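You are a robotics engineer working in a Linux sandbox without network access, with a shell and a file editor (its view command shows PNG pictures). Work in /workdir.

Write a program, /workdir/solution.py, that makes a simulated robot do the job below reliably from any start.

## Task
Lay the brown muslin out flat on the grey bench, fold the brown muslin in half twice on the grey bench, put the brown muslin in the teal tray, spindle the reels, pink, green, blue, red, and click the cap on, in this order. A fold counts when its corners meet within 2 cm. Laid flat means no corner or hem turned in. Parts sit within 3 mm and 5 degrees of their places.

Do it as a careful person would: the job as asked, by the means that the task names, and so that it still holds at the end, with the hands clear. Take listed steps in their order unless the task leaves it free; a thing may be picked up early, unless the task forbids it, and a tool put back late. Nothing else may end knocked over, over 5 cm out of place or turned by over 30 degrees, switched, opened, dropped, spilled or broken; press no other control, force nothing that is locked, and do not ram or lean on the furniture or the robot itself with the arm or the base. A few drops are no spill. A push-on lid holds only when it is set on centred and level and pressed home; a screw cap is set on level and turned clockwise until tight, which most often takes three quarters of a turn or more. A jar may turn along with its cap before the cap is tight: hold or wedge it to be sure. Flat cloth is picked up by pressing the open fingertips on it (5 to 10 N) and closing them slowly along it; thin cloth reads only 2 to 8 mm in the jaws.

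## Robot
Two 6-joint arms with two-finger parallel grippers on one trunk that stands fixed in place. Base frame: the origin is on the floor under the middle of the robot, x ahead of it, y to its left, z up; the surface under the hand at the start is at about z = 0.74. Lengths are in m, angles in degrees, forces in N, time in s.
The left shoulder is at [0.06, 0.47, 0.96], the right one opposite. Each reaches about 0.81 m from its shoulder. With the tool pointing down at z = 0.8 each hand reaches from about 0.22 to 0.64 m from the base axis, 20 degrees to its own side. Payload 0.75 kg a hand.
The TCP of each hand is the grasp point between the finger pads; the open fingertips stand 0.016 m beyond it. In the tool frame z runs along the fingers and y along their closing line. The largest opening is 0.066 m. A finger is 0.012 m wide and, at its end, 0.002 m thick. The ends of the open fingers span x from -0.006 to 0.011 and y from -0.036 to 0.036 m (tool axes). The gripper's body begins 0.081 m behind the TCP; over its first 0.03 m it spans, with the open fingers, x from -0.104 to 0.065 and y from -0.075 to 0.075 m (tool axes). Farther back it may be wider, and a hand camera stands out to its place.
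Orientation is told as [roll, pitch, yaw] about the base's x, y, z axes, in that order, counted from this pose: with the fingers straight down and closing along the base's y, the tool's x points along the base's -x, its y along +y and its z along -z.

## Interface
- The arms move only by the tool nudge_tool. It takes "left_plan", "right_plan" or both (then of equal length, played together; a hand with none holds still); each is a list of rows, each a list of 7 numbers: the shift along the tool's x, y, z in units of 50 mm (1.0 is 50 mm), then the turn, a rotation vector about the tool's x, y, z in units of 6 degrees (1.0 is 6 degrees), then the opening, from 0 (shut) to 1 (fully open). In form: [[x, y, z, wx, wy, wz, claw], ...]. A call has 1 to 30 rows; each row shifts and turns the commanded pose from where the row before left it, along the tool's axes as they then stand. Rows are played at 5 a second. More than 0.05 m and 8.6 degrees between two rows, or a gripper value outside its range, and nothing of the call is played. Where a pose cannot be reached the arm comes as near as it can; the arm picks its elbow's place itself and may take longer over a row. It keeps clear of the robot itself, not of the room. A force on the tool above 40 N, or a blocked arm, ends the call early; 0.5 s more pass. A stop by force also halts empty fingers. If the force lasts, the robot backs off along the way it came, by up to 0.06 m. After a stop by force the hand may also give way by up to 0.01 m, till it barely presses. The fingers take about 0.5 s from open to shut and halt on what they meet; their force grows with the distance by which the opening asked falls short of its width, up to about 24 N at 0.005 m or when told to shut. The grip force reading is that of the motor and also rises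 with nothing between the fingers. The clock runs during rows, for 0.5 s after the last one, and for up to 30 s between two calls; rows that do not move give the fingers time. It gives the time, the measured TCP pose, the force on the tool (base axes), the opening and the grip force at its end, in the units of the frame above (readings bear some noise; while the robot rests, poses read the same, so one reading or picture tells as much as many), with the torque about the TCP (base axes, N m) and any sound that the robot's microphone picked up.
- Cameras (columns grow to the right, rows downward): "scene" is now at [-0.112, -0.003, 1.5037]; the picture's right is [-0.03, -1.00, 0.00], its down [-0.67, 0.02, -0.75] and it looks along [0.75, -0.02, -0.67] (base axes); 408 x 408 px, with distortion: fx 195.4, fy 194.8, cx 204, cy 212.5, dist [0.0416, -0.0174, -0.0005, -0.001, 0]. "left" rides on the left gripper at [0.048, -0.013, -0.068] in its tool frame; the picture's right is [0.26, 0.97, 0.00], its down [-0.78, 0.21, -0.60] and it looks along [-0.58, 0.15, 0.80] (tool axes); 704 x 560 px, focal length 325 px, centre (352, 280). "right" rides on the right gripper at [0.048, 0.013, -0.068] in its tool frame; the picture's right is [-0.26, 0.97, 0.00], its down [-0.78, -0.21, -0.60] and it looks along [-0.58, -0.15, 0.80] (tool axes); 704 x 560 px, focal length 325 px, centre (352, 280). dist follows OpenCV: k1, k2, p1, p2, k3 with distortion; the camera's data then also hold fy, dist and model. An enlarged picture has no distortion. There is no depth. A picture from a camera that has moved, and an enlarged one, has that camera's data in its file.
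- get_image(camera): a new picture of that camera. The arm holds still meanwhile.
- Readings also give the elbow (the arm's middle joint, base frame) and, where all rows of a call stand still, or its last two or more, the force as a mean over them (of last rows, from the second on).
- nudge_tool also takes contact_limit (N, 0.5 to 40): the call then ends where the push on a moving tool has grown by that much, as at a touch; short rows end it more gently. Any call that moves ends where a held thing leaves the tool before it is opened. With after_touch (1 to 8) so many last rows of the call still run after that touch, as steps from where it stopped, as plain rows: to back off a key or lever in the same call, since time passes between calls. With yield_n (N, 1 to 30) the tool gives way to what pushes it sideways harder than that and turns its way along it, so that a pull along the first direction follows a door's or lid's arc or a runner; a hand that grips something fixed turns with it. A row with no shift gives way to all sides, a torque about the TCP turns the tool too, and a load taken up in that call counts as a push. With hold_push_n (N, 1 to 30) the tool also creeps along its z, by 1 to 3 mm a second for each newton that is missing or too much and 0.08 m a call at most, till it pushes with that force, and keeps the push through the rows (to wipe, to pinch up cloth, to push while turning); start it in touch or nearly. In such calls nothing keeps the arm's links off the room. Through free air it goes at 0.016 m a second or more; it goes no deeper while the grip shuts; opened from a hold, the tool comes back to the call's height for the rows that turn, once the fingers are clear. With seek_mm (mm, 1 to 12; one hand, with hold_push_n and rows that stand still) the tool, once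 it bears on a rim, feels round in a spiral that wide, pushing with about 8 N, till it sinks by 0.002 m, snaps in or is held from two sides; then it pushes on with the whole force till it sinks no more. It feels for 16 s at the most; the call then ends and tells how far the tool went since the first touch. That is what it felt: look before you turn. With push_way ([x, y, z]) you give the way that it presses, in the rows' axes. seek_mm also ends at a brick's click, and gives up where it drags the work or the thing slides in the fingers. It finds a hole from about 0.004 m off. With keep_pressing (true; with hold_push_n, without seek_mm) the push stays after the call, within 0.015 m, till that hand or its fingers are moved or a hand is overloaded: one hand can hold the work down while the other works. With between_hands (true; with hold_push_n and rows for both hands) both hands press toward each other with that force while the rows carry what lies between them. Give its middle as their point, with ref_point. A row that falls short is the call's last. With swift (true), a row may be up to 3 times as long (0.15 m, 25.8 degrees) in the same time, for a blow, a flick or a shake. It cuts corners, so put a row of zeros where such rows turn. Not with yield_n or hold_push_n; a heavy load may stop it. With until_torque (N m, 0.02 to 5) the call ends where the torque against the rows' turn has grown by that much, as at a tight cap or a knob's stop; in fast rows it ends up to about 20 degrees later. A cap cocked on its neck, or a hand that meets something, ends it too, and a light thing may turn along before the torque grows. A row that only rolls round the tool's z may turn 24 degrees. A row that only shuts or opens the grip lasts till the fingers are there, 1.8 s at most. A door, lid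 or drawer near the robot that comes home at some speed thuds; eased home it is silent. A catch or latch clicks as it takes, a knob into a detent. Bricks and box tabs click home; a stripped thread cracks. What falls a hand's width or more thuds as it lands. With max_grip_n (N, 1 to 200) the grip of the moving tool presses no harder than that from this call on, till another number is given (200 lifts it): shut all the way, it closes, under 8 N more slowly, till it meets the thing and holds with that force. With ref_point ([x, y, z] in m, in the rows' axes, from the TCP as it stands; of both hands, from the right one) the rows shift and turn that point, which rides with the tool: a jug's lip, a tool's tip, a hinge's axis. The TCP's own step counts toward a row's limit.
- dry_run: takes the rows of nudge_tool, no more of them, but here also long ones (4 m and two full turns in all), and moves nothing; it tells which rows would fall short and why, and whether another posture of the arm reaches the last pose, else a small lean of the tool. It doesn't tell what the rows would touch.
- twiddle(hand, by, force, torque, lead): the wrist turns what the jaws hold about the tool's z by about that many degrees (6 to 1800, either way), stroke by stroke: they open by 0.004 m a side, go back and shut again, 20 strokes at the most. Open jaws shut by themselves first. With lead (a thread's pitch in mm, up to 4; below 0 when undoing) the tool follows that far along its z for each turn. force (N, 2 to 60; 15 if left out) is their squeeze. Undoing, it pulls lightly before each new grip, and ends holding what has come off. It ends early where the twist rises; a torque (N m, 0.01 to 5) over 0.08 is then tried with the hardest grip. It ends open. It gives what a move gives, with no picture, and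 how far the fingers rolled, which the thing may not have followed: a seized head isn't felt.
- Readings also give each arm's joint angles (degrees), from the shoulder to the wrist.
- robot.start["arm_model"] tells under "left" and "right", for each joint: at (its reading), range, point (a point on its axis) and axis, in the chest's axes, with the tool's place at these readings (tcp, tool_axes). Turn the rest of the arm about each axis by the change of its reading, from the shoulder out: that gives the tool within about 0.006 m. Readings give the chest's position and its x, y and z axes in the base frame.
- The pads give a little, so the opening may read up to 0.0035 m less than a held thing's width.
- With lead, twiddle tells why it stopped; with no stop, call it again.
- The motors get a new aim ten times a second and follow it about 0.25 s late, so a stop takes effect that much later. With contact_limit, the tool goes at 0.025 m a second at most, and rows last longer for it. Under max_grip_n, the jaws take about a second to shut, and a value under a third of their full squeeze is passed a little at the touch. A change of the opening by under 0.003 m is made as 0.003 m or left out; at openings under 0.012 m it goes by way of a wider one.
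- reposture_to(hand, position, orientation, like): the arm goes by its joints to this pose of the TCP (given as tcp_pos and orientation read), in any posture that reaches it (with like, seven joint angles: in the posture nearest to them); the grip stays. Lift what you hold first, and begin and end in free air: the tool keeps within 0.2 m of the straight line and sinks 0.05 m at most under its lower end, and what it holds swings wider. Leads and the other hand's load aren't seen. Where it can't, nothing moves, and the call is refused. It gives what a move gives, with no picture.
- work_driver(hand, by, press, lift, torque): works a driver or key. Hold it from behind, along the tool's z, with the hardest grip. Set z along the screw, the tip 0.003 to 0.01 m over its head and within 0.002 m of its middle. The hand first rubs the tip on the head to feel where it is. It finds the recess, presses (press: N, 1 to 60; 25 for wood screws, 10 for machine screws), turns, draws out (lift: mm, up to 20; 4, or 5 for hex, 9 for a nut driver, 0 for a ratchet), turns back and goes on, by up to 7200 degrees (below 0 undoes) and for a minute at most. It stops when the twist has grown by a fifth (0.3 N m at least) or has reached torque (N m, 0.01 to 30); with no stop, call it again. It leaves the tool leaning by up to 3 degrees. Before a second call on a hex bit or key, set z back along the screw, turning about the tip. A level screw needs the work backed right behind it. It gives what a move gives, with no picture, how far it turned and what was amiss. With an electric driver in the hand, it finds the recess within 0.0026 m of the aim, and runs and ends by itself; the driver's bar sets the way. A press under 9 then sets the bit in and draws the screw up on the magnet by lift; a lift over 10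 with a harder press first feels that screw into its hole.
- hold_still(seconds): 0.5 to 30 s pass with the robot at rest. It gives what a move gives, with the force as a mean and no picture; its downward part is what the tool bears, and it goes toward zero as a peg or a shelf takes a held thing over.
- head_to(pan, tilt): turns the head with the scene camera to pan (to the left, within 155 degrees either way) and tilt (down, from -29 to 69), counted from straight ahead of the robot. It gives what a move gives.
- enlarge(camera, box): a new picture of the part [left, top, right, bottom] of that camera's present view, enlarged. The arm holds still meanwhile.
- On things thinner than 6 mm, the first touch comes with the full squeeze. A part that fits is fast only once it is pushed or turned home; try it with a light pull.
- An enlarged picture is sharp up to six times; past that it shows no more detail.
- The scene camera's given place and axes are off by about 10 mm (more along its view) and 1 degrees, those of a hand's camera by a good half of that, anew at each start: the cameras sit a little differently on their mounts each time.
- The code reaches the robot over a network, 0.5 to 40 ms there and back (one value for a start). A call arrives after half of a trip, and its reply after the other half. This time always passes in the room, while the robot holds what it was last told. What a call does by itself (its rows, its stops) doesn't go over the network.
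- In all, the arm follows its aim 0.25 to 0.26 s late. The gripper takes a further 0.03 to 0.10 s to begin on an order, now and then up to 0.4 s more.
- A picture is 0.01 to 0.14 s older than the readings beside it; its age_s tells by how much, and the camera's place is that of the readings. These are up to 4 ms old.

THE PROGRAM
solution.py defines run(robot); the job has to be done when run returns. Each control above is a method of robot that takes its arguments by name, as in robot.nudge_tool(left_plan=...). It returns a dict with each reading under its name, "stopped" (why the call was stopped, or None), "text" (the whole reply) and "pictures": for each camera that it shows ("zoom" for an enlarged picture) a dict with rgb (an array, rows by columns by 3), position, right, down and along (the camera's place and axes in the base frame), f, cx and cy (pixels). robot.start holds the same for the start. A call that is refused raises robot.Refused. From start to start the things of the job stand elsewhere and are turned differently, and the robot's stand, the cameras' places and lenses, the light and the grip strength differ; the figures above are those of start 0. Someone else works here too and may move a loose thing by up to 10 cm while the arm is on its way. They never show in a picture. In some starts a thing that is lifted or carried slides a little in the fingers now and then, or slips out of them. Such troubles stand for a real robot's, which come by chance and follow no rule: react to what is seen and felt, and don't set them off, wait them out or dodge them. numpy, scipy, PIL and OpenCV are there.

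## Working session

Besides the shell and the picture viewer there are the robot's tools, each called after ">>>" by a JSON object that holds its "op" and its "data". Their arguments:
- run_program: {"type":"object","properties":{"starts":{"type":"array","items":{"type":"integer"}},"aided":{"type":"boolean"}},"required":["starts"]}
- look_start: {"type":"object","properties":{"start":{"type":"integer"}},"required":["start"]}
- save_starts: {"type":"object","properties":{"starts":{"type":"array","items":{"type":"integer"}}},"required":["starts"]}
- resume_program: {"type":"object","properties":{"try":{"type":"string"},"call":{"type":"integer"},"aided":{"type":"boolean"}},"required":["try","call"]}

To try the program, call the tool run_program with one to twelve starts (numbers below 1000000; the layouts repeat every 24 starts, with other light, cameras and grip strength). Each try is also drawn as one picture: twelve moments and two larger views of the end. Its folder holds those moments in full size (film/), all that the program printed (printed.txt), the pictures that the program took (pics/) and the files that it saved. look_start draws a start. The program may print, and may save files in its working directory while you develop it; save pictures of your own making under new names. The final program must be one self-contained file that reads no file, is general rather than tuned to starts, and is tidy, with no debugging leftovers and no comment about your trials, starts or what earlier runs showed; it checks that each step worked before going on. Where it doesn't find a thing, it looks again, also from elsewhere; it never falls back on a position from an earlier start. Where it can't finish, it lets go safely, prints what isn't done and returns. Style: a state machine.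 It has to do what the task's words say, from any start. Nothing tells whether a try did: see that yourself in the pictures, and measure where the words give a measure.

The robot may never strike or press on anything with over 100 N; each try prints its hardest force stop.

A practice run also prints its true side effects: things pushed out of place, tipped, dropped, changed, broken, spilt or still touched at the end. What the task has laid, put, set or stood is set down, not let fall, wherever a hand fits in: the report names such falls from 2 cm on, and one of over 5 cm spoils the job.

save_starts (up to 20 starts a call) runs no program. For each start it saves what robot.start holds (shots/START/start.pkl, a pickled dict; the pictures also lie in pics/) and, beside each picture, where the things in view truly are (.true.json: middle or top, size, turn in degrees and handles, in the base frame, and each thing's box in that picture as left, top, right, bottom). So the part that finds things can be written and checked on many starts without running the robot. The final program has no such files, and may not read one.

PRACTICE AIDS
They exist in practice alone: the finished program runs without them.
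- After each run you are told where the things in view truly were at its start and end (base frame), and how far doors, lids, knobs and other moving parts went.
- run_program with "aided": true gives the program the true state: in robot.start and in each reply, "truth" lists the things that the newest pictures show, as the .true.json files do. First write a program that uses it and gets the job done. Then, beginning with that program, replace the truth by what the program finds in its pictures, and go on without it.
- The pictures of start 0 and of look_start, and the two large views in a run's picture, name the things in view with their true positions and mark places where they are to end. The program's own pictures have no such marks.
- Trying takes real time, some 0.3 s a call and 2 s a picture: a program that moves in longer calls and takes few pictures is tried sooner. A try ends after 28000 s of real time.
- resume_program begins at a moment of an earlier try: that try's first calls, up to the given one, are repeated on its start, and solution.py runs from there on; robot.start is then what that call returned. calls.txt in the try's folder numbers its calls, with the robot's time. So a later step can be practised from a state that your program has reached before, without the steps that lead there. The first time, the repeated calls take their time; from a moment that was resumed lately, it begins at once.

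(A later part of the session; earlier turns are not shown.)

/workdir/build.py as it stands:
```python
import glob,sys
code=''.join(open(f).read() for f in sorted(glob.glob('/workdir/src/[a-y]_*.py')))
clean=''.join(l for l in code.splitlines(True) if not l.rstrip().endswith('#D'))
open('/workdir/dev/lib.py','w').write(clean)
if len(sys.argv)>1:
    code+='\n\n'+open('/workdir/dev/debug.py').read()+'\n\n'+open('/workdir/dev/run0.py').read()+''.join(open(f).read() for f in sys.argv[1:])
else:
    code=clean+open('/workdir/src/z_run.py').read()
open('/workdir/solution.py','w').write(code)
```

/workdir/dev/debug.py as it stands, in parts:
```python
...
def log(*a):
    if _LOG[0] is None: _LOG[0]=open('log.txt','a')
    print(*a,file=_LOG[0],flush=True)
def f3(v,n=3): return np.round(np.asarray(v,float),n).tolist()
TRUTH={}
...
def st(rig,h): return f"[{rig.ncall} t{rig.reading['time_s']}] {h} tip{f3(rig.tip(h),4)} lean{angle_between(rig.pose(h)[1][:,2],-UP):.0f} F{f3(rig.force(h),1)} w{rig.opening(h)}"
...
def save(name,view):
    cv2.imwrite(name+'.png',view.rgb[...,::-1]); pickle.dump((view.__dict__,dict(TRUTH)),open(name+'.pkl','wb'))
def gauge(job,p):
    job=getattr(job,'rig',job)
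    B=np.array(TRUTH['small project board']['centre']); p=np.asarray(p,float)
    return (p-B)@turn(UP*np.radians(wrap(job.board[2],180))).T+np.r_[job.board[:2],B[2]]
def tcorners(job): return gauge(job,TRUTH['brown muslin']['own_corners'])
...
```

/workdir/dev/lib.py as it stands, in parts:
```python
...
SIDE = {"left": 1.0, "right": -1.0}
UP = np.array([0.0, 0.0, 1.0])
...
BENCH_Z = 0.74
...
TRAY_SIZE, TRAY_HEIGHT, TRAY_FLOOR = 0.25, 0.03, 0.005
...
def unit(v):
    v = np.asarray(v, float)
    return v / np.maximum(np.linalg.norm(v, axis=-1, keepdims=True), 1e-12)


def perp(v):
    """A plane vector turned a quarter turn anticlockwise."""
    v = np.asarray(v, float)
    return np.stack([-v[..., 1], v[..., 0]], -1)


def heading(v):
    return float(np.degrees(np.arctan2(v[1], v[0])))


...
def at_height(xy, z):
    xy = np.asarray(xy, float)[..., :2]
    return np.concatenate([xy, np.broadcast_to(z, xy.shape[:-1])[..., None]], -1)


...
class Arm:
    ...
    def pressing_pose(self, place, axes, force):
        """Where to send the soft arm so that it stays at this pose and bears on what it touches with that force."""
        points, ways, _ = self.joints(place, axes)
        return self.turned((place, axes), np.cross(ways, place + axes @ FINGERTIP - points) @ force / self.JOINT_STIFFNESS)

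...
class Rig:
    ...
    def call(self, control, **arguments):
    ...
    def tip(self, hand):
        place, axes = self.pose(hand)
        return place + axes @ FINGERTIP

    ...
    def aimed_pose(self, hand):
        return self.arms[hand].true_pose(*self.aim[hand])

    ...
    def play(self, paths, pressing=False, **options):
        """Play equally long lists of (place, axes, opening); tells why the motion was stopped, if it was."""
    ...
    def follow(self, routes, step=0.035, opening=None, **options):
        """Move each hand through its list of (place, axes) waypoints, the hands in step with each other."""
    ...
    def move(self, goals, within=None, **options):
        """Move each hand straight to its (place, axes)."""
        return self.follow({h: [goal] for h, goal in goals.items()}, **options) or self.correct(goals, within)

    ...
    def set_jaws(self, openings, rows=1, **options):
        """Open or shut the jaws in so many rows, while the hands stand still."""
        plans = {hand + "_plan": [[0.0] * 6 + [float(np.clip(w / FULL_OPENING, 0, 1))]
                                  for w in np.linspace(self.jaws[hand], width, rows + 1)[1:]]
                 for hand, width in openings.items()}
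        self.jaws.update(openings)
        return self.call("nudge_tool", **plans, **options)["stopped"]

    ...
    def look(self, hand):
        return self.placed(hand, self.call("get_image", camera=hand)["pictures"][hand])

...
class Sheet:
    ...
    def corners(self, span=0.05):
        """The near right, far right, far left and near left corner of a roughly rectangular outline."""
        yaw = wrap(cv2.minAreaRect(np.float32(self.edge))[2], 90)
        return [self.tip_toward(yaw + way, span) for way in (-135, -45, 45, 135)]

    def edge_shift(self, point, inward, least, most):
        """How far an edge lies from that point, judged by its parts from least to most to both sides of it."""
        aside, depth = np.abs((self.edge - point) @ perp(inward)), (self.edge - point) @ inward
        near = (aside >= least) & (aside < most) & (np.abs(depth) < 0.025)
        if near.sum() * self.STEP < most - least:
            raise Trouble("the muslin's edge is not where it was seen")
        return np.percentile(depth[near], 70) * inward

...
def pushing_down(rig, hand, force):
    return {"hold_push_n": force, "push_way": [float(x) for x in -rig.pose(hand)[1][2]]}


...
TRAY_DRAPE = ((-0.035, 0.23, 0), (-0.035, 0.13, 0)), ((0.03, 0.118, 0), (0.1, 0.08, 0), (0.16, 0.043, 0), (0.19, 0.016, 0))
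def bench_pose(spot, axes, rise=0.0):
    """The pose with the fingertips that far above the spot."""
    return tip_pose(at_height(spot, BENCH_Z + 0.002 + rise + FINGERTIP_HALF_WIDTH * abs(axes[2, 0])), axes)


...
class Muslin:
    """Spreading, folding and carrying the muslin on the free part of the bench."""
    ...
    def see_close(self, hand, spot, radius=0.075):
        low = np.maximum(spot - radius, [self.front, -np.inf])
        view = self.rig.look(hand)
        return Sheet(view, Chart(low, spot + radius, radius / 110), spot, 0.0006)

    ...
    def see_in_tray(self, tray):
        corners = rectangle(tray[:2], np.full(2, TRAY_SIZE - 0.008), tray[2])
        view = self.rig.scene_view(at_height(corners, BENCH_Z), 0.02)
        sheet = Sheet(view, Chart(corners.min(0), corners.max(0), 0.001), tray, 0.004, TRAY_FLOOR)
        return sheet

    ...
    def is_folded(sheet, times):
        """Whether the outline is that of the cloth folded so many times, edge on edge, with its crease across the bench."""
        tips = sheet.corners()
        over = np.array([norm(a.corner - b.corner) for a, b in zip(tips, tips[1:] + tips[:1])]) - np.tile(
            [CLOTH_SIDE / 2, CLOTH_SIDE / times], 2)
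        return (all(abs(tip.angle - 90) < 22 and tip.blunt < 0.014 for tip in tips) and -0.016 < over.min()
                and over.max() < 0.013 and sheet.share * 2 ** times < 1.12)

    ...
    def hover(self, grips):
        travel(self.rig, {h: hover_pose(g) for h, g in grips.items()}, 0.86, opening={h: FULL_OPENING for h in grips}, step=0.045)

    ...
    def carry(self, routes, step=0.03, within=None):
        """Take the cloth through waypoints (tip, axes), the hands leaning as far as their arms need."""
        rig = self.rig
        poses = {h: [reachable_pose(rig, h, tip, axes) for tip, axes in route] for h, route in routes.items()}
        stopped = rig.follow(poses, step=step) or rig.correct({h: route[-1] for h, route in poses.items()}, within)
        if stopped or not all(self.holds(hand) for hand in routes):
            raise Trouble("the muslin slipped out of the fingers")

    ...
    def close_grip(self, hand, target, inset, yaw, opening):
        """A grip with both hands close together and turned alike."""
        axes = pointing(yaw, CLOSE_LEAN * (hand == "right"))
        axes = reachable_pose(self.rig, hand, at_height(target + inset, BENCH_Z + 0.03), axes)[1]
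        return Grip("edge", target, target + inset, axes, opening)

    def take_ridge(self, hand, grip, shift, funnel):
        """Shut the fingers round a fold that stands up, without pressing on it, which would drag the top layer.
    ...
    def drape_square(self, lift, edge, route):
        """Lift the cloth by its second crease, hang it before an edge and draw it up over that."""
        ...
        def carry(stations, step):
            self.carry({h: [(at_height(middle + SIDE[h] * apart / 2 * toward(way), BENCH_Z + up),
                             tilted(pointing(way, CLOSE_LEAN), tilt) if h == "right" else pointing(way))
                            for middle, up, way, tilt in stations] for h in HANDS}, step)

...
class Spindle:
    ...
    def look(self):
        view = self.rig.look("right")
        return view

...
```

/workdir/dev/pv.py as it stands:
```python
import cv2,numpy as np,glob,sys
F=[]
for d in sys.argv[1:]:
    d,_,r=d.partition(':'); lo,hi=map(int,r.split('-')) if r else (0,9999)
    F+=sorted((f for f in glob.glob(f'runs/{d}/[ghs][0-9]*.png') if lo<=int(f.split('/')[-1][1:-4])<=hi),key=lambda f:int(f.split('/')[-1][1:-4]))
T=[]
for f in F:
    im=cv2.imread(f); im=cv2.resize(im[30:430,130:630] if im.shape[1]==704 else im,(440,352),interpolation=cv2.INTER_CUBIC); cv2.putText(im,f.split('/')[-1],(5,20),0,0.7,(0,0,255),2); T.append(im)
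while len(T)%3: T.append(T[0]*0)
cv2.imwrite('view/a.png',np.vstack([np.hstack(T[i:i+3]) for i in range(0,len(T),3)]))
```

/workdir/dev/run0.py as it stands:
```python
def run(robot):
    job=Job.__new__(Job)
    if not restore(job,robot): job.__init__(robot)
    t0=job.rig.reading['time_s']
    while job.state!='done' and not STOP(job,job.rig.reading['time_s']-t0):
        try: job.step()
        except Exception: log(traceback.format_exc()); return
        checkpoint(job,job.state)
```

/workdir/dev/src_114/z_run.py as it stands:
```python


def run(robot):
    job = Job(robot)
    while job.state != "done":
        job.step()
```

```bash
cd /workdir; cut -c1-220 runs/139_start12/log.txt; python dev/pv.py 139_start12:312-999
```

```text
restore /workdir/runs/115_start12/ck_0312_fold_twice.pkl 0.0011
s313 share 0.5 (0.237,-0.070 a94 c1.1 b3.1) (0.403,-0.070 a97 c1.4 b3.0) (0.422,0.278 a85 c1.0 b0.0) (0.242,0.281 a96 c0.7 b0.0)
     true [[0.238, -0.07, 0.745], [0.245, -0.07, 0.744], [0.241, 0.28, 0.747], [0.242, 0.282, 0.741]] open 0.49 top 0.755
   folded 1 [-10.0, -3.0, 3.0, -1.0] 1.0
  pressed edge [0.4, 0.104] yaw 0 [321 t513.4] left tip[0.3993, 0.1033, 0.7446] lean0 F[4.7, -4.5, 8.0] w0.0418
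  shut [323 t522.9] left tip[0.3997, 0.1017, 0.7631] lean0 F[1.4, -2.0, -2.2] w0.0018
s326 share 0.45 (0.273,-0.045 a91 c0.7 b3.4) (0.444,-0.061 a97 c1.3 b3.3) (0.449,0.265 a86 c0.6 b0.0) (0.271,0.244 a95 c0.7 b0.0)
     true [[0.274, -0.046, 0.746], [0.282, -0.044, 0.744], [0.271, 0.241, 0.748], [0.269, 0.245, 0.741]] open 0.44 top 0.773
  pleat 0.063
  ridge [0.287, 0.099] [0.009, -0.0] [337 t535.8] right tip[0.2971, 0.0994, 0.7469] lean24 F[2.4, 7.4, -0.5] w0.0154
  shut [338 t537.3] right tip[0.2957, 0.0981, 0.7472] lean24 F[0.7, 4.3, 0.1] w0.0032
   ridge [-8.0, -1.0, 2.0] [-2.0, 4.0, -7.0] low [0.282, -0.043] [0.271, 0.236] top 0.771
== checkpoint 340 gripped2 537.3
   lifted [-2.0, -15.0, -1.0] [5.0, -13.0, 1.0] [2.0, -9.0, 0.0] low [0.284, 0.105] [0.284, 0.105] [0.284, 0.105] top 0.957
  lifted w 0.0018 0.0032 [0.152, 0.001, 0.005]
   laid [-2.0, -1.0, -7.0] [3.0, 2.0, -7.0] [-2.0, 2.0, -5.0] low [0.253, -0.062] [0.253, -0.062] [0.253, -0.062] top 0.756
== checkpoint 350 fetch_tray 557.4
s351 share 0.26 (0.251,-0.064 a91 c0.8 b3.0) (0.430,-0.049 a97 c1.4 b3.9) (0.417,0.117 a101 c1.8 b2.2) (0.241,0.113 a93 c1.2 b3.8)
     true [[0.251, -0.063, 0.741], [0.256, -0.06, 0.741], [0.253, -0.062, 0.748], [0.251, -0.06, 0.743]] open 0.25 top 0.756
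   folded 2 [3.0, -9.0, 0.0, 1.0] 1.04
  tray [0.365, 0.621, 0.676] true [0.366, 0.622, 0.755]
  tray gripped [356 t563.9] left tip[0.3623, 0.7438, 0.7555] lean0 F[0.5, 1.4, 4.0] w0.0046
== checkpoint 361 fetch_tray 573.9
s362 share 0.26 (0.252,-0.064 a92 c0.9 b3.3) (0.430,-0.049 a97 c1.4 b3.9) (0.417,0.118 a101 c1.7 b2.8) (0.240,0.115 a91 c0.9 b3.5)
     true [[0.251, -0.063, 0.741], [0.256, -0.06, 0.741], [0.253, -0.062, 0.748], [0.251, -0.06, 0.743]] open 0.25 top 0.756
   folded 2 [3.0, -8.0, 1.0, 3.0] 1.04
  tray [0.339, 0.247, 0.689] true [0.342, 0.249, 0.755]
== checkpoint 363 stow 573.9
s364 share 0.26 (0.251,-0.064 a92 c0.8 b2.9) (0.430,-0.049 a98 c1.2 b3.6) (0.418,0.119 a99 c2.1 b3.1) (0.240,0.115 a90 c0.8 b3.8)
     true [[0.251, -0.063, 0.741], [0.256, -0.06, 0.741], [0.253, -0.062, 0.748], [0.251, -0.06, 0.743]] open 0.25 top 0.756
  ridge [0.412, 0.1] [-0.008, 0.008] [370 t583.7] left tip[0.4034, 0.1078, 0.7453] lean0 F[-3.9, 3.6, 3.2] w0.0301
  shut [371 t584.7] left tip[0.4042, 0.1069, 0.7452] lean0 F[-3.6, 3.6, 4.7] w0.0014
  ridge [0.412, 0.1] [-0.008, 0.008] [380 t592.6] left tip[0.4066, 0.1053, 0.745] lean1 F[2.0, -3.3, 16.2] w0.0294
  shut [381 t593.5] left tip[0.4028, 0.1044, 0.7449] lean0 F[-0.8, -0.3, 18.0] w0.0
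  ridge [0.412, 0.1] [-0.008, 0.008] [390 t601.7] left tip[0.4069, 0.1058, 0.7447] lean1 F[-0.1, 2.3, 22.7] w0.0302
  shut [391 t602.6] left tip[0.4077, 0.1046, 0.7449] lean1 F[-1.9, 3.2, 22.7] w0.0
TROUBLE stow the fingers did not catch all layers
== checkpoint 396 check_tray 614.5
  tray [0.336, 0.251, 0.964] true [0.34, 0.254, 0.755]
== checkpoint 398 fetch_tray 614.5
s399 share 0.25 (0.253,-0.071 a91 c0.7 b3.4) (0.429,-0.041 a95 c0.4 b3.4) (0.399,0.123 a100 c1.4 b0.0) (0.234,0.109 a92 c0.8 b3.6)
     true [[0.253, -0.069, 0.741], [0.257, -0.067, 0.741], [0.257, -0.065, 0.75], [0.252, -0.066, 0.743]] open 0.25 top 0.76
   folded 2 [2.0, -9.0, -11.0, 4.0] 1.01
  tray [0.336, 0.251, 0.798] true [0.34, 0.254, 0.755]
== checkpoint 400 stow 614.5
s401 share 0.25 (0.253,-0.071 a90 c0.9 b3.1) (0.429,-0.041 a95 c0.5 b3.4) (0.399,0.123 a100 c1.4 b1.6) (0.234,0.109 a92 c0.8 b3.8)
     true [[0.253, -0.069, 0.741], [0.257, -0.067, 0.741], [0.257, -0.065, 0.75], [0.252, -0.066, 0.743]] open 0.25 top 0.76
  ridge [0.395, 0.104] [-0.007, 0.009] [411 t627.3] left tip[0.3888, 0.1111, 0.7459] lean0 F[1.9, -4.1, 6.8] w0.0301
  shut [412 t628.2] left tip[0.3881, 0.1133, 0.7451] lean0 F[1.1, -1.6, 7.4] w0.0018
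  ridge [0.395, 0.104] [-0.007, 0.009] [422 t636.9] left tip[0.3891, 0.1109, 0.745] lean0 F[3.7, -2.9, 17.8] w0.0296
  shut [423 t637.8] left tip[0.385, 0.1088, 0.745] lean0 F[0.5, -2.7, 20.6] w0.0
  ridge [0.395, 0.104] [-0.007, 0.009] [435 t648.3] left tip[0.3911, 0.1096, 0.7449] lean1 F[0.8, -0.6, 31.5] w0.0306
  shut [436 t649.2] left tip[0.3867, 0.1055, 0.7448] lean1 F[-3.1, -0.2, 29.9] w0.0
TROUBLE stow the fingers did not catch all layers
== checkpoint 441 check_tray 661.7
  tray [0.334, 0.259, 1.698] true [0.338, 0.262, 0.755]
== checkpoint 443 fetch_tray 661.7
s444 share 0.26 (0.260,-0.072 a88 c0.9 b3.9) (0.434,-0.027 a95 c0.4 b2.8) (0.392,0.140 a89 c1.1 b4.7) (0.221,0.107 a86 c1.9 b6.6)
     true [[0.261, -0.07, 0.741], [0.265, -0.068, 0.741], [0.267, -0.062, 0.751], [0.26, -0.065, 0.744]] open 0.26 top 0.754
   folded 2 [4.0, -3.0, -1.0, 6.0] 1.02
  tray [0.334, 0.259, 1.716] true [0.338, 0.262, 0.755]
  tray gripped [450 t668.8] left tip[0.3309, 0.3824, 0.7576] lean0 F[1.1, 1.1, 2.0] w0.0046
== checkpoint 455 fetch_tray 674.3
s456 share 0.26 (0.260,-0.072 a87 c0.7 b3.9) (0.434,-0.027 a95 c0.4 b2.8) (0.394,0.139 a90 c1.1 b3.5) (0.220,0.105 a87 c2.3 b6.4)
     true [[0.261, -0.07, 0.741], [0.265, -0.068, 0.741], [0.267, -0.062, 0.751], [0.26, -0.065, 0.744]] open 0.26 top 0.754
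   folded 2 [3.0, -5.0, 1.0, 6.0] 1.02
  tray [0.34, 0.268, -0.441] true [0.344, 0.27, 0.755]
== checkpoint 457 stow 674.3
s458 share 0.26 (0.260,-0.072 a88 c0.9 b3.9) (0.434,-0.028 a94 c0.5 b2.9) (0.394,0.140 a89 c1.1 b4.1) (0.221,0.105 a87 c2.2 b6.1)
     true [[0.261, -0.07, 0.741], [0.265, -0.068, 0.741], [0.267, -0.062, 0.751], [0.26, -0.065, 0.744]] open 0.26 top 0.754
  ridge [0.391, 0.121] [-0.004, 0.003] [466 t686.1] left tip[0.3881, 0.1236, 0.7453] lean0 F[-3.4, 3.6, 8.1] w0.0301
  shut [467 t687.0] left tip[0.388, 0.1225, 0.7454] lean0 F[-2.2, 2.0, 8.4] w0.0
  ridge [0.391, 0.121] [-0.004, 0.003] [477 t695.6] left tip[0.3899, 0.1212, 0.7448] lean1 F[1.9, -2.9, 19.7] w0.0302
  shut [478 t696.6] left tip[0.3888, 0.1209, 0.7448] lean1 F[0.0, -1.3, 18.3] w0.0021
  ridge [0.423, -0.012] [0.003, 0.003] [489 t705.3] right tip[0.4268, -0.0069, 0.747] lean24 F[0.8, 0.9, 9.4] w0.0302
  shut [490 t706.2] right tip[0.4276, -0.0058, 0.7479] lean25 F[1.6, 1.9, 7.6] w0.0027
== checkpoint 492 gripped3 707.0
TROUBLE stow the left hand cannot reach [0.29 0.09 0.97]
== checkpoint 496 check_tray 715.8
  tray [0.34, 0.269, -0.443] true [0.344, 0.271, 0.755]
== checkpoint 498 fetch_tray 715.8
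s499 share 0.26 (0.277,-0.069 a91 c0.7 b3.5) (0.453,-0.019 a92 c1.1 b2.3) (0.399,0.139 a104 c1.3 b0.0) (0.233,0.101 a96 c0.7 b1.4)
     true [[0.277, -0.068, 0.742], [0.281, -0.067, 0.741], [0.296, -0.062, 0.748], [0.293, -0.063, 0.742]] open 0.26 top 0.761
   folded 2 [7.0, -9.0, -6.0, -1.0] 1.02
  tray [0.34, 0.268, -0.264] true [0.344, 0.271, 0.755]
== checkpoint 500 stow 715.8
s501 share 0.26 (0.277,-0.069 a91 c0.5 b3.5) (0.453,-0.019 a92 c1.1 b2.2) (0.398,0.139 a104 c1.4 b0.0) (0.233,0.101 a94 c0.6 b2.3)
     true [[0.277, -0.068, 0.742], [0.281, -0.067, 0.741], [0.296, -0.062, 0.748], [0.293, -0.063, 0.742]] open 0.26 top 0.761
  ridge [0.398, 0.119] [-0.005, 0.009] [511 t729.5] left tip[0.3916, 0.1276, 0.7449] lean0 F[2.8, -8.7, 14.8] w0.0302
  shut [512 t730.4] left tip[0.3918, 0.1305, 0.7448] lean1 F[-0.6, -4.9, 16.8] w0.0026
  ridge [0.44, -0.004] [-0.015, 0.016] [525 t741.2] right tip[0.4249, 0.0119, 0.7481] lean24 F[-2.6, -2.1, 5.1] w0.0301
  shut [526 t746.7] right tip[0.4248, 0.0117, 0.7479] lean24 F[-1.9, -3.0, 6.1] w0.0032
== checkpoint 528 gripped3 747.5
   lifted [-17.0, 53.0, -88.0] [-17.0, 54.0, -89.0] [4.0, 19.0, -1.0] low [0.331, -0.033] [0.331, -0.033] [0.331, -0.033] top 0.984
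  lifted w 0.0026 0.003 [-0.027, 0.141, -0.003]
TROUBLE stow the right hand cannot reach [0.41 0.18 0.76]
== checkpoint 538 check_tray 766.5
  tray [0.334, 0.279, 1.249] true [0.338, 0.281, 0.755]
s540 share 0.21 (0.280,0.165 a111 c5.5 b1.3) (0.379,0.176 a82 c1.7 b7.5) (0.375,0.348 a99 c1.7 b1.8) (0.229,0.375 a77 c0.8 b3.4)
     true [[0.237, 0.205, 0.749], [0.231, 0.221, 0.78], [0.269, 0.161, 0.748], [0.271, 0.176, 0.746]] open 0.23 top 0.783
   folded 2 [-76.0, -5.0, -27.0, 40.0] 0.86
== checkpoint 540 move_tray_aside 766.5
```

View /workdir/view/a.png

```text
read_image /workdir/view/a.png failed: ret.returncode=1, ret.stderr=b'convert: the picture is 1320x4576 pixels; each side may be at most 4096\n'
```

```bash
cd /workdir; python dev/pv.py 139_start12:360-400
```

```text
(no output)
```

View /workdir/view/a.png

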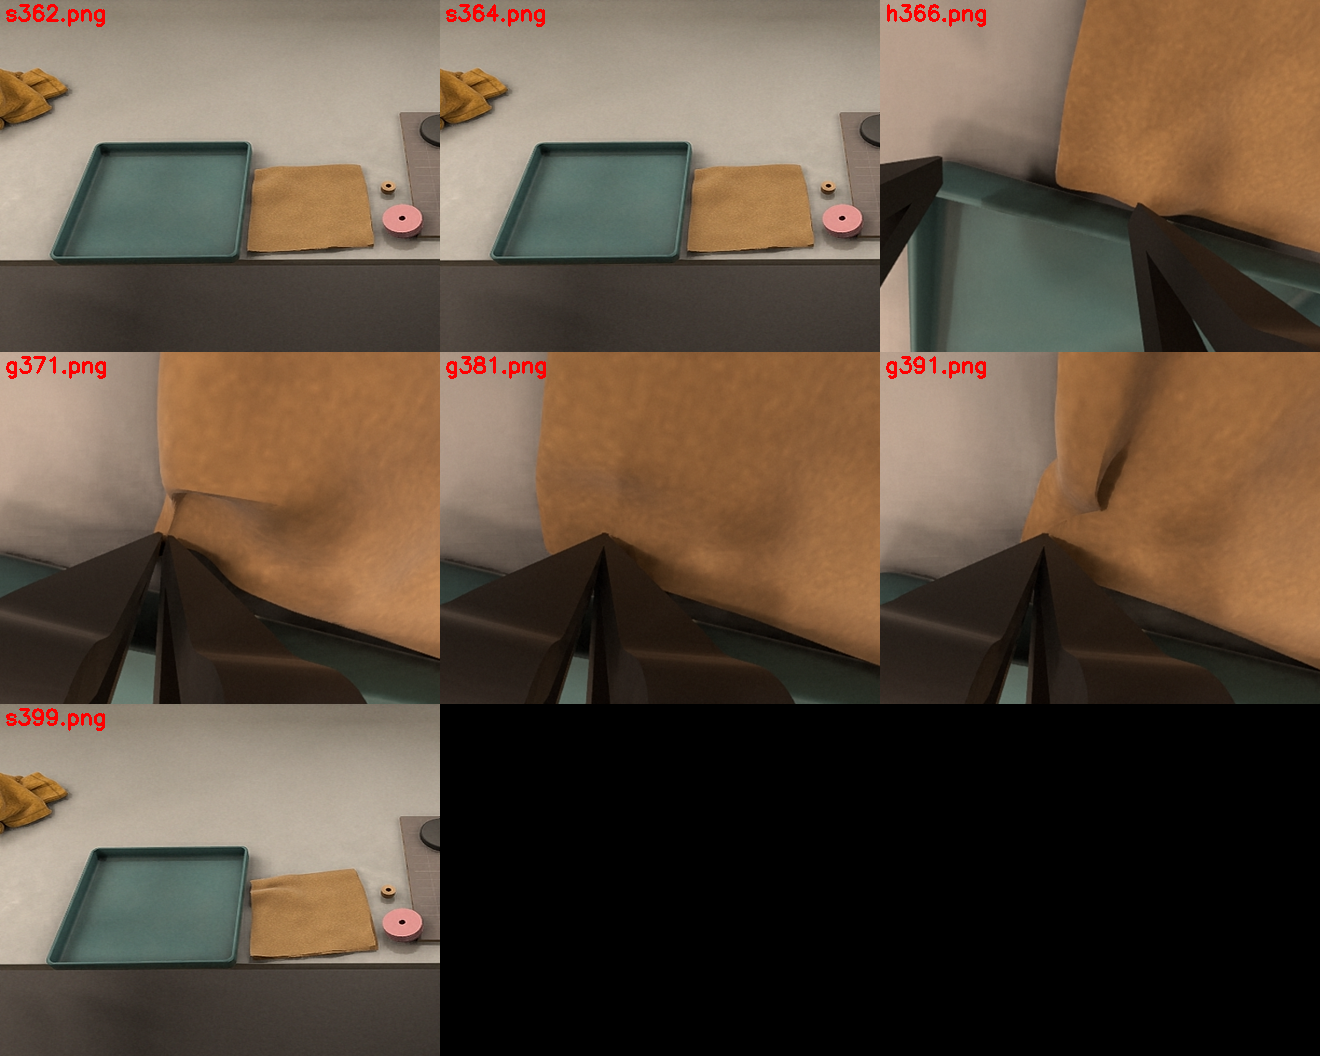

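```bash
cd /workdir; cat > dev/t46.py <<'EOF'
def STOP(job,t): return job.state!='stow'
def _pop():
    L=open('/workdir/dev/queue.txt').read().splitlines(); open('/workdir/dev/queue.txt','w').write('\n'.join(L[1:])); return eval('dict('+L[0]+')')
def pk(rig,tag):
    rig.call('get_image',camera='scene'); c=tcorners(rig); log('>>',tag,*[f3((c[i]-c[2])*1000,0) for i in (0,1,3)],f3(c[2]),'top',TRUTH['brown muslin']['top_z'],'tray',f3(gauge(rig,TRUTH['teal tray']['centre'])))
def stow2(self, sheet, tray):
    V=dict(opening=0.034,bite=0.02,side=0.02,press=5.0,follow=1.0,rows=8); V.update(_pop()); log(V); rig=self.rig
    _, far_right, far_left, _ = (tip.corner for tip in sheet.corners())
    along = unit(far_left - far_right); inward=perp(along)
    grips = {'left': self.close_grip('left', far_left, (V['bite']-V['opening']/2) * inward - V['side'] * along, heading(along), V['opening']),
             'right': self.close_grip('right', far_right, 0.007 * inward + 0.018 * along, heading(along), 0.03)}
    self.hover(grips)
    for hand, grip in grips.items():
        near, side = self.see_close(hand, grip.target), -SIDE[hand] * along
        shift=near.edge_shift(grip.target + 0.025 * side, inward, 0.0, 0.02) + near.edge_shift(grip.target + 0.04 * inward, side, 0.0, 0.02)
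        if hand=='right':
            self.take_ridge(hand, grip, shift, ((grip.opening, 0.035),))
        else:
            spot=grip.spot+shift; down=bench_pose(spot,grip.axes); press=V['press']; w=V['opening']
            rig.move({hand: bench_pose(spot, grip.axes, 0.02)}, within=0.002, opening={hand: w})
            rig.follow({hand: [down, rig.arms[hand].pressing_pose(*down, -0.7 * press * UP)]}, step=0.008, pressing=True)
            rig.set_jaws({hand: w}, rows=2, **pushing_down(rig, hand, press))
            log(' pressed',f3(spot),f3(shift),st(rig,hand)); save(f'g{rig.ncall:03d}', rig.look(hand))
            p,a=rig.aimed_pose(hand); mv=np.r_[inward,0]*V['follow']
            rig.play({hand:[(p+mv*(w-x)/2,a,x) for x in np.linspace(w,0,V['rows']+1)[1:]]},pressing=True,**pushing_down(rig, hand, press))
            log(' shut',st(rig,hand)); save(f'g{rig.ncall:03d}', rig.look(hand))
            rig.follow({hand: [bench_pose(spot+mv[:2]*w/2, grip.axes, u) for u in (0,0.015)]}, step=0.012)
            log(' up',st(rig,hand)); save(f'g{rig.ncall:03d}', rig.look(hand))
        self.carry({hand: [(at_height(self.rig.tip(hand), BENCH_Z + 0.018), grip.axes)]}, 0.012)
        pk(rig,hand)
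    self.drape_square(((0.01, 0.05), (0.05, 0.13), (0.1, 0.23)), tray[:2] - (TRAY_SIZE / 2, 0.015), TRAY_DRAPE)
    self.is_folded(self.see_in_tray(tray),2)
Muslin.lay_in_tray=stow2
def peek(rig,tag,*a): pk(rig,tag)
EOF
echo "rows=8" > dev/queue.txt; python build.py dev/t46.py
```

```text
(no output)
```

>>> {"op": "resume_program", "data": {"try": "139_start12", "call": 363, "aided": true}}

```text
start 12: the program ran to its end; ended at 574 s after 0 calls; force stops 0; side effects: ck tray was pushed out of place; picture: runs/140_start12/film.png
truly, at the start (base frame, m): brown muslin middle [0.494, 0.033, 0.765], its own corners [[0.455, 0.028, 0.743], [0.511, -0.055, 0.751], [0.499, 0.109, 0.772], [0.479, 0.162, 0.741]], 17% lying open; grey bench top [0.63, 0.085, 0.74], turned -90.0 degrees; tray top [0.469, 0.299, 0.745], turned -88.0 degrees; pink lace reel middle [0.295, -0.105, 0.756], turned 167.0 degrees; green lace reel middle [0.37, -0.334, 0.756], turned 179.0 degrees; blue lace reel middle [0.344, -0.193, 0.76], turned -66.0 degrees; red lace reel middle [0.32, -0.268, 0.76], turned -90.0 degrees; wooden end cap middle [0.37, -0.09, 0.749], turned -159.0 degrees; small project board middle [0.42, -0.22, 0.744], turned -90.0 degrees; reel spindle middle [0.51, -0.195, 0.805], turned -90.0 degrees; teal tray middle [0.469, 0.299, 0.755], turned -88.0 degrees
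truly, at the end (base frame, m): brown muslin middle [0.332, 0.027, 0.743], its own corners [[0.253, -0.062, 0.741], [0.258, -0.059, 0.741], [0.255, -0.061, 0.748], [0.253, -0.059, 0.743]], 25% lying open; grey bench top [0.63, 0.085, 0.74], turned -90.0 degrees; tray top [0.344, 0.25, 0.745], turned -89.0 degrees; pink lace reel middle [0.295, -0.105, 0.756], turned 167.0 degrees; green lace reel middle [0.37, -0.334, 0.756], turned 179.0 degrees; blue lace reel middle [0.344, -0.193, 0.76], turned -66.0 degrees; red lace reel middle [0.32, -0.268, 0.76], turned -90.0 degrees; wooden end cap middle [0.37, -0.09, 0.749], turned -159.0 degrees; small project board middle [0.42, -0.22, 0.744], turned -90.0 degrees; reel spindle middle [0.51, -0.195, 0.805], turned -90.0 degrees; teal tray middle [0.344, 0.25, 0.755], turned -89.0 degrees; yellow t-shirt middle [0.593, 0.6, 0.772], its own corners (two of the hem, then the upper outer ends) [[0.514, 0.595, 0.741], [0.586, 0.603, 0.741], [0.642, 0.501, 0.741], [0.538, 0.676, 0.741]], the middle of its top edge [0.677, 0.577, 0.745], 20% lying open
```

```bash
cd /workdir; cat runs/140_start12/log.txt; cat runs/139_start12/ck.txt; tail -5 runs/139_start12/calls.txt | cut -c1-150; grep -n "^ *36[0-5]\b" runs/139_start12/calls.txt | cut -c1-200
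```

```text
restore /workdir/runs/139_start12/ck_0361_fetch_tray.pkl 0.0022
340 gripped2 537.3 0.4553 0.0966 0.7652 0.2946 0.0979 0.7595
350 fetch_tray 557.4 0.31 0.5036 1.034 0.361 -0.4205 1.0237
361 fetch_tray 573.9 0.3122 0.5025 1.0348 0.3597 -0.4213 1.0242
363 stow 573.9 0.3122 0.5025 1.0348 0.3597 -0.4213 1.0242
396 check_tray 614.5 0.3117 0.5036 1.0316 0.3611 -0.4172 1.0194
398 fetch_tray 614.5 0.3117 0.5036 1.0316 0.3611 -0.4172 1.0194
400 stow 614.5 0.3117 0.5036 1.0316 0.3611 -0.4172 1.0194
441 check_tray 661.7 0.3087 0.5045 1.0287 0.3577 -0.4172 1.019
443 fetch_tray 661.7 0.3087 0.5045 1.0287 0.3577 -0.4172 1.019
455 fetch_tray 674.3 0.3136 0.5059 1.036 0.3564 -0.418 1.0193
457 stow 674.3 0.3136 0.5059 1.036 0.3564 -0.418 1.0193
492 gripped3 707.0 0.3862 0.1254 0.7593 0.4318 -0.009 0.7701
496 check_tray 715.8 0.3111 0.5041 1.0384 0.3599 -0.4191 1.0227
498 fetch_tray 715.8 0.3111 0.5041 1.0384 0.3599 -0.4191 1.0227
500 stow 715.8 0.3111 0.5041 1.0384 0.3599 -0.4191 1.0227
528 gripped3 747.5 0.3918 0.1448 0.7612 0.4252 0.0066 0.7648
538 check_tray 766.5 0.3116 0.5045 1.0356 0.3582 -0.4179 1.0187
540 move_tray_aside 766.5 0.3116 0.5045 1.0356 0.3582 -0.4179 1.0187
536 760.7 s nudge_tool
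537 765.8 s nudge_tool
538 766.5 s nudge_tool
539 766.5 s enlarge
540 766.7 s enlarge
360:360 571.7 s nudge_tool
361:361 573.9 s nudge_tool
362:362 574.0 s enlarge
363:363 574.1 s enlarge
364:364 574.3 s enlarge
365:365 579.1 s nudge_tool
```

```bash
cd /workdir; sed -i "s/^def STOP(job,t): return job.state!='stow'/def STOP(job,t): return job.state not in ('stow','fetch_tray') or t>5/" dev/t46.py; echo "rows=8" > dev/queue.txt; python build.py dev/t46.py
```

```text
(no output)
```

>>> {"op": "resume_program", "data": {"try": "139_start12", "call": 363, "aided": true}}

```text
start 12: the program ran to its end; ended at 600 s after 20 calls; force stops 0; side effects: ck tray was pushed out of place; picture: runs/141_start12/film.png
truly, at the start (base frame, m): brown muslin middle [0.494, 0.033, 0.765], its own corners [[0.455, 0.028, 0.743], [0.511, -0.055, 0.751], [0.499, 0.109, 0.772], [0.479, 0.162, 0.741]], 17% lying open; grey bench top [0.63, 0.085, 0.74], turned -90.0 degrees; tray top [0.469, 0.299, 0.745], turned -88.0 degrees; pink lace reel middle [0.295, -0.105, 0.756], turned 167.0 degrees; green lace reel middle [0.37, -0.334, 0.756], turned 179.0 degrees; blue lace reel middle [0.344, -0.193, 0.76], turned -66.0 degrees; red lace reel middle [0.32, -0.268, 0.76], turned -90.0 degrees; wooden end cap middle [0.37, -0.09, 0.749], turned -159.0 degrees; small project board middle [0.42, -0.22, 0.744], turned -90.0 degrees; reel spindle middle [0.51, -0.195, 0.805], turned -90.0 degrees; teal tray middle [0.469, 0.299, 0.755], turned -88.0 degrees
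truly, at the end (base frame, m): brown muslin middle [0.336, 0.029, 0.743], its own corners [[0.254, -0.059, 0.741], [0.259, -0.057, 0.741], [0.259, -0.056, 0.75], [0.254, -0.056, 0.743]], 25% lying open; grey bench top [0.63, 0.085, 0.74], turned -90.0 degrees; tray top [0.344, 0.25, 0.745], turned -89.0 degrees; pink lace reel middle [0.295, -0.105, 0.756], turned 167.0 degrees; green lace reel middle [0.37, -0.334, 0.756], turned 179.0 degrees; blue lace reel middle [0.344, -0.193, 0.76], turned -66.0 degrees; red lace reel middle [0.32, -0.268, 0.76], turned -90.0 degrees; wooden end cap middle [0.37, -0.09, 0.749], turned -159.0 degrees; small project board middle [0.42, -0.22, 0.744], turned -90.0 degrees; reel spindle middle [0.51, -0.195, 0.805], turned -90.0 degrees; teal tray middle [0.344, 0.25, 0.755], turned -89.0 degrees; yellow t-shirt middle [0.593, 0.6, 0.772], its own corners (two of the hem, then the upper outer ends) [[0.514, 0.595, 0.741], [0.586, 0.603, 0.741], [0.642, 0.501, 0.741], [0.538, 0.676, 0.741]], the middle of its top edge [0.677, 0.577, 0.745], 20% lying open
```

```bash
cd /workdir; cut -c1-220 runs/141_start12/log.txt; python dev/pv.py 141_start12:364-999
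```

```text
restore /workdir/runs/139_start12/ck_0361_fetch_tray.pkl 0.0022
s362 share 0.26 (0.251,-0.064 a91 c0.8 b3.3) (0.430,-0.049 a98 c1.4 b3.7) (0.418,0.118 a100 c1.7 b3.2) (0.240,0.115 a89 c1.1 b3.8)
     true [[0.251, -0.063, 0.741], [0.256, -0.06, 0.741], [0.253, -0.062, 0.748], [0.251, -0.06, 0.743]] open 0.25 top 0.756
   folded 2 [3.0, -8.0, 1.0, 4.0] 1.04
  tray [0.339, 0.247, 0.594] true [0.342, 0.249, 0.755]
== checkpoint 363 stow 573.9
s364 share 0.26 (0.251,-0.064 a90 c0.7 b3.3) (0.430,-0.049 a97 c1.4 b3.9) (0.417,0.119 a100 c1.3 b3.0) (0.240,0.115 a88 c0.8 b4.4)
     true [[0.251, -0.063, 0.741], [0.256, -0.06, 0.741], [0.253, -0.062, 0.748], [0.251, -0.06, 0.743]] open 0.25 top 0.756
{'opening': 0.034, 'bite': 0.02, 'side': 0.02, 'press': 5.0, 'follow': 1.0, 'rows': 8}
 pressed [0.408, 0.106] [-0.008, 0.008] [372 t584.8] left tip[0.4091, 0.1054, 0.7453] lean0 F[1.8, -0.5, 10.3] w0.0339
 shut [374 t587.0] left tip[0.3994, 0.1036, 0.7452] lean1 F[6.0, -3.4, 5.1] w0.0
   STOP 376 stopped in row 3 (left hand): the held thing left the tool; the commanded pose is now the measured one
 up [376 t588.9] left tip[0.3937, 0.1007, 0.7534] lean1 F[0.7, -0.3, 0.6] w0.0
TROUBLE stow the muslin slipped out of the fingers
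== checkpoint 381 check_tray 600.4
```

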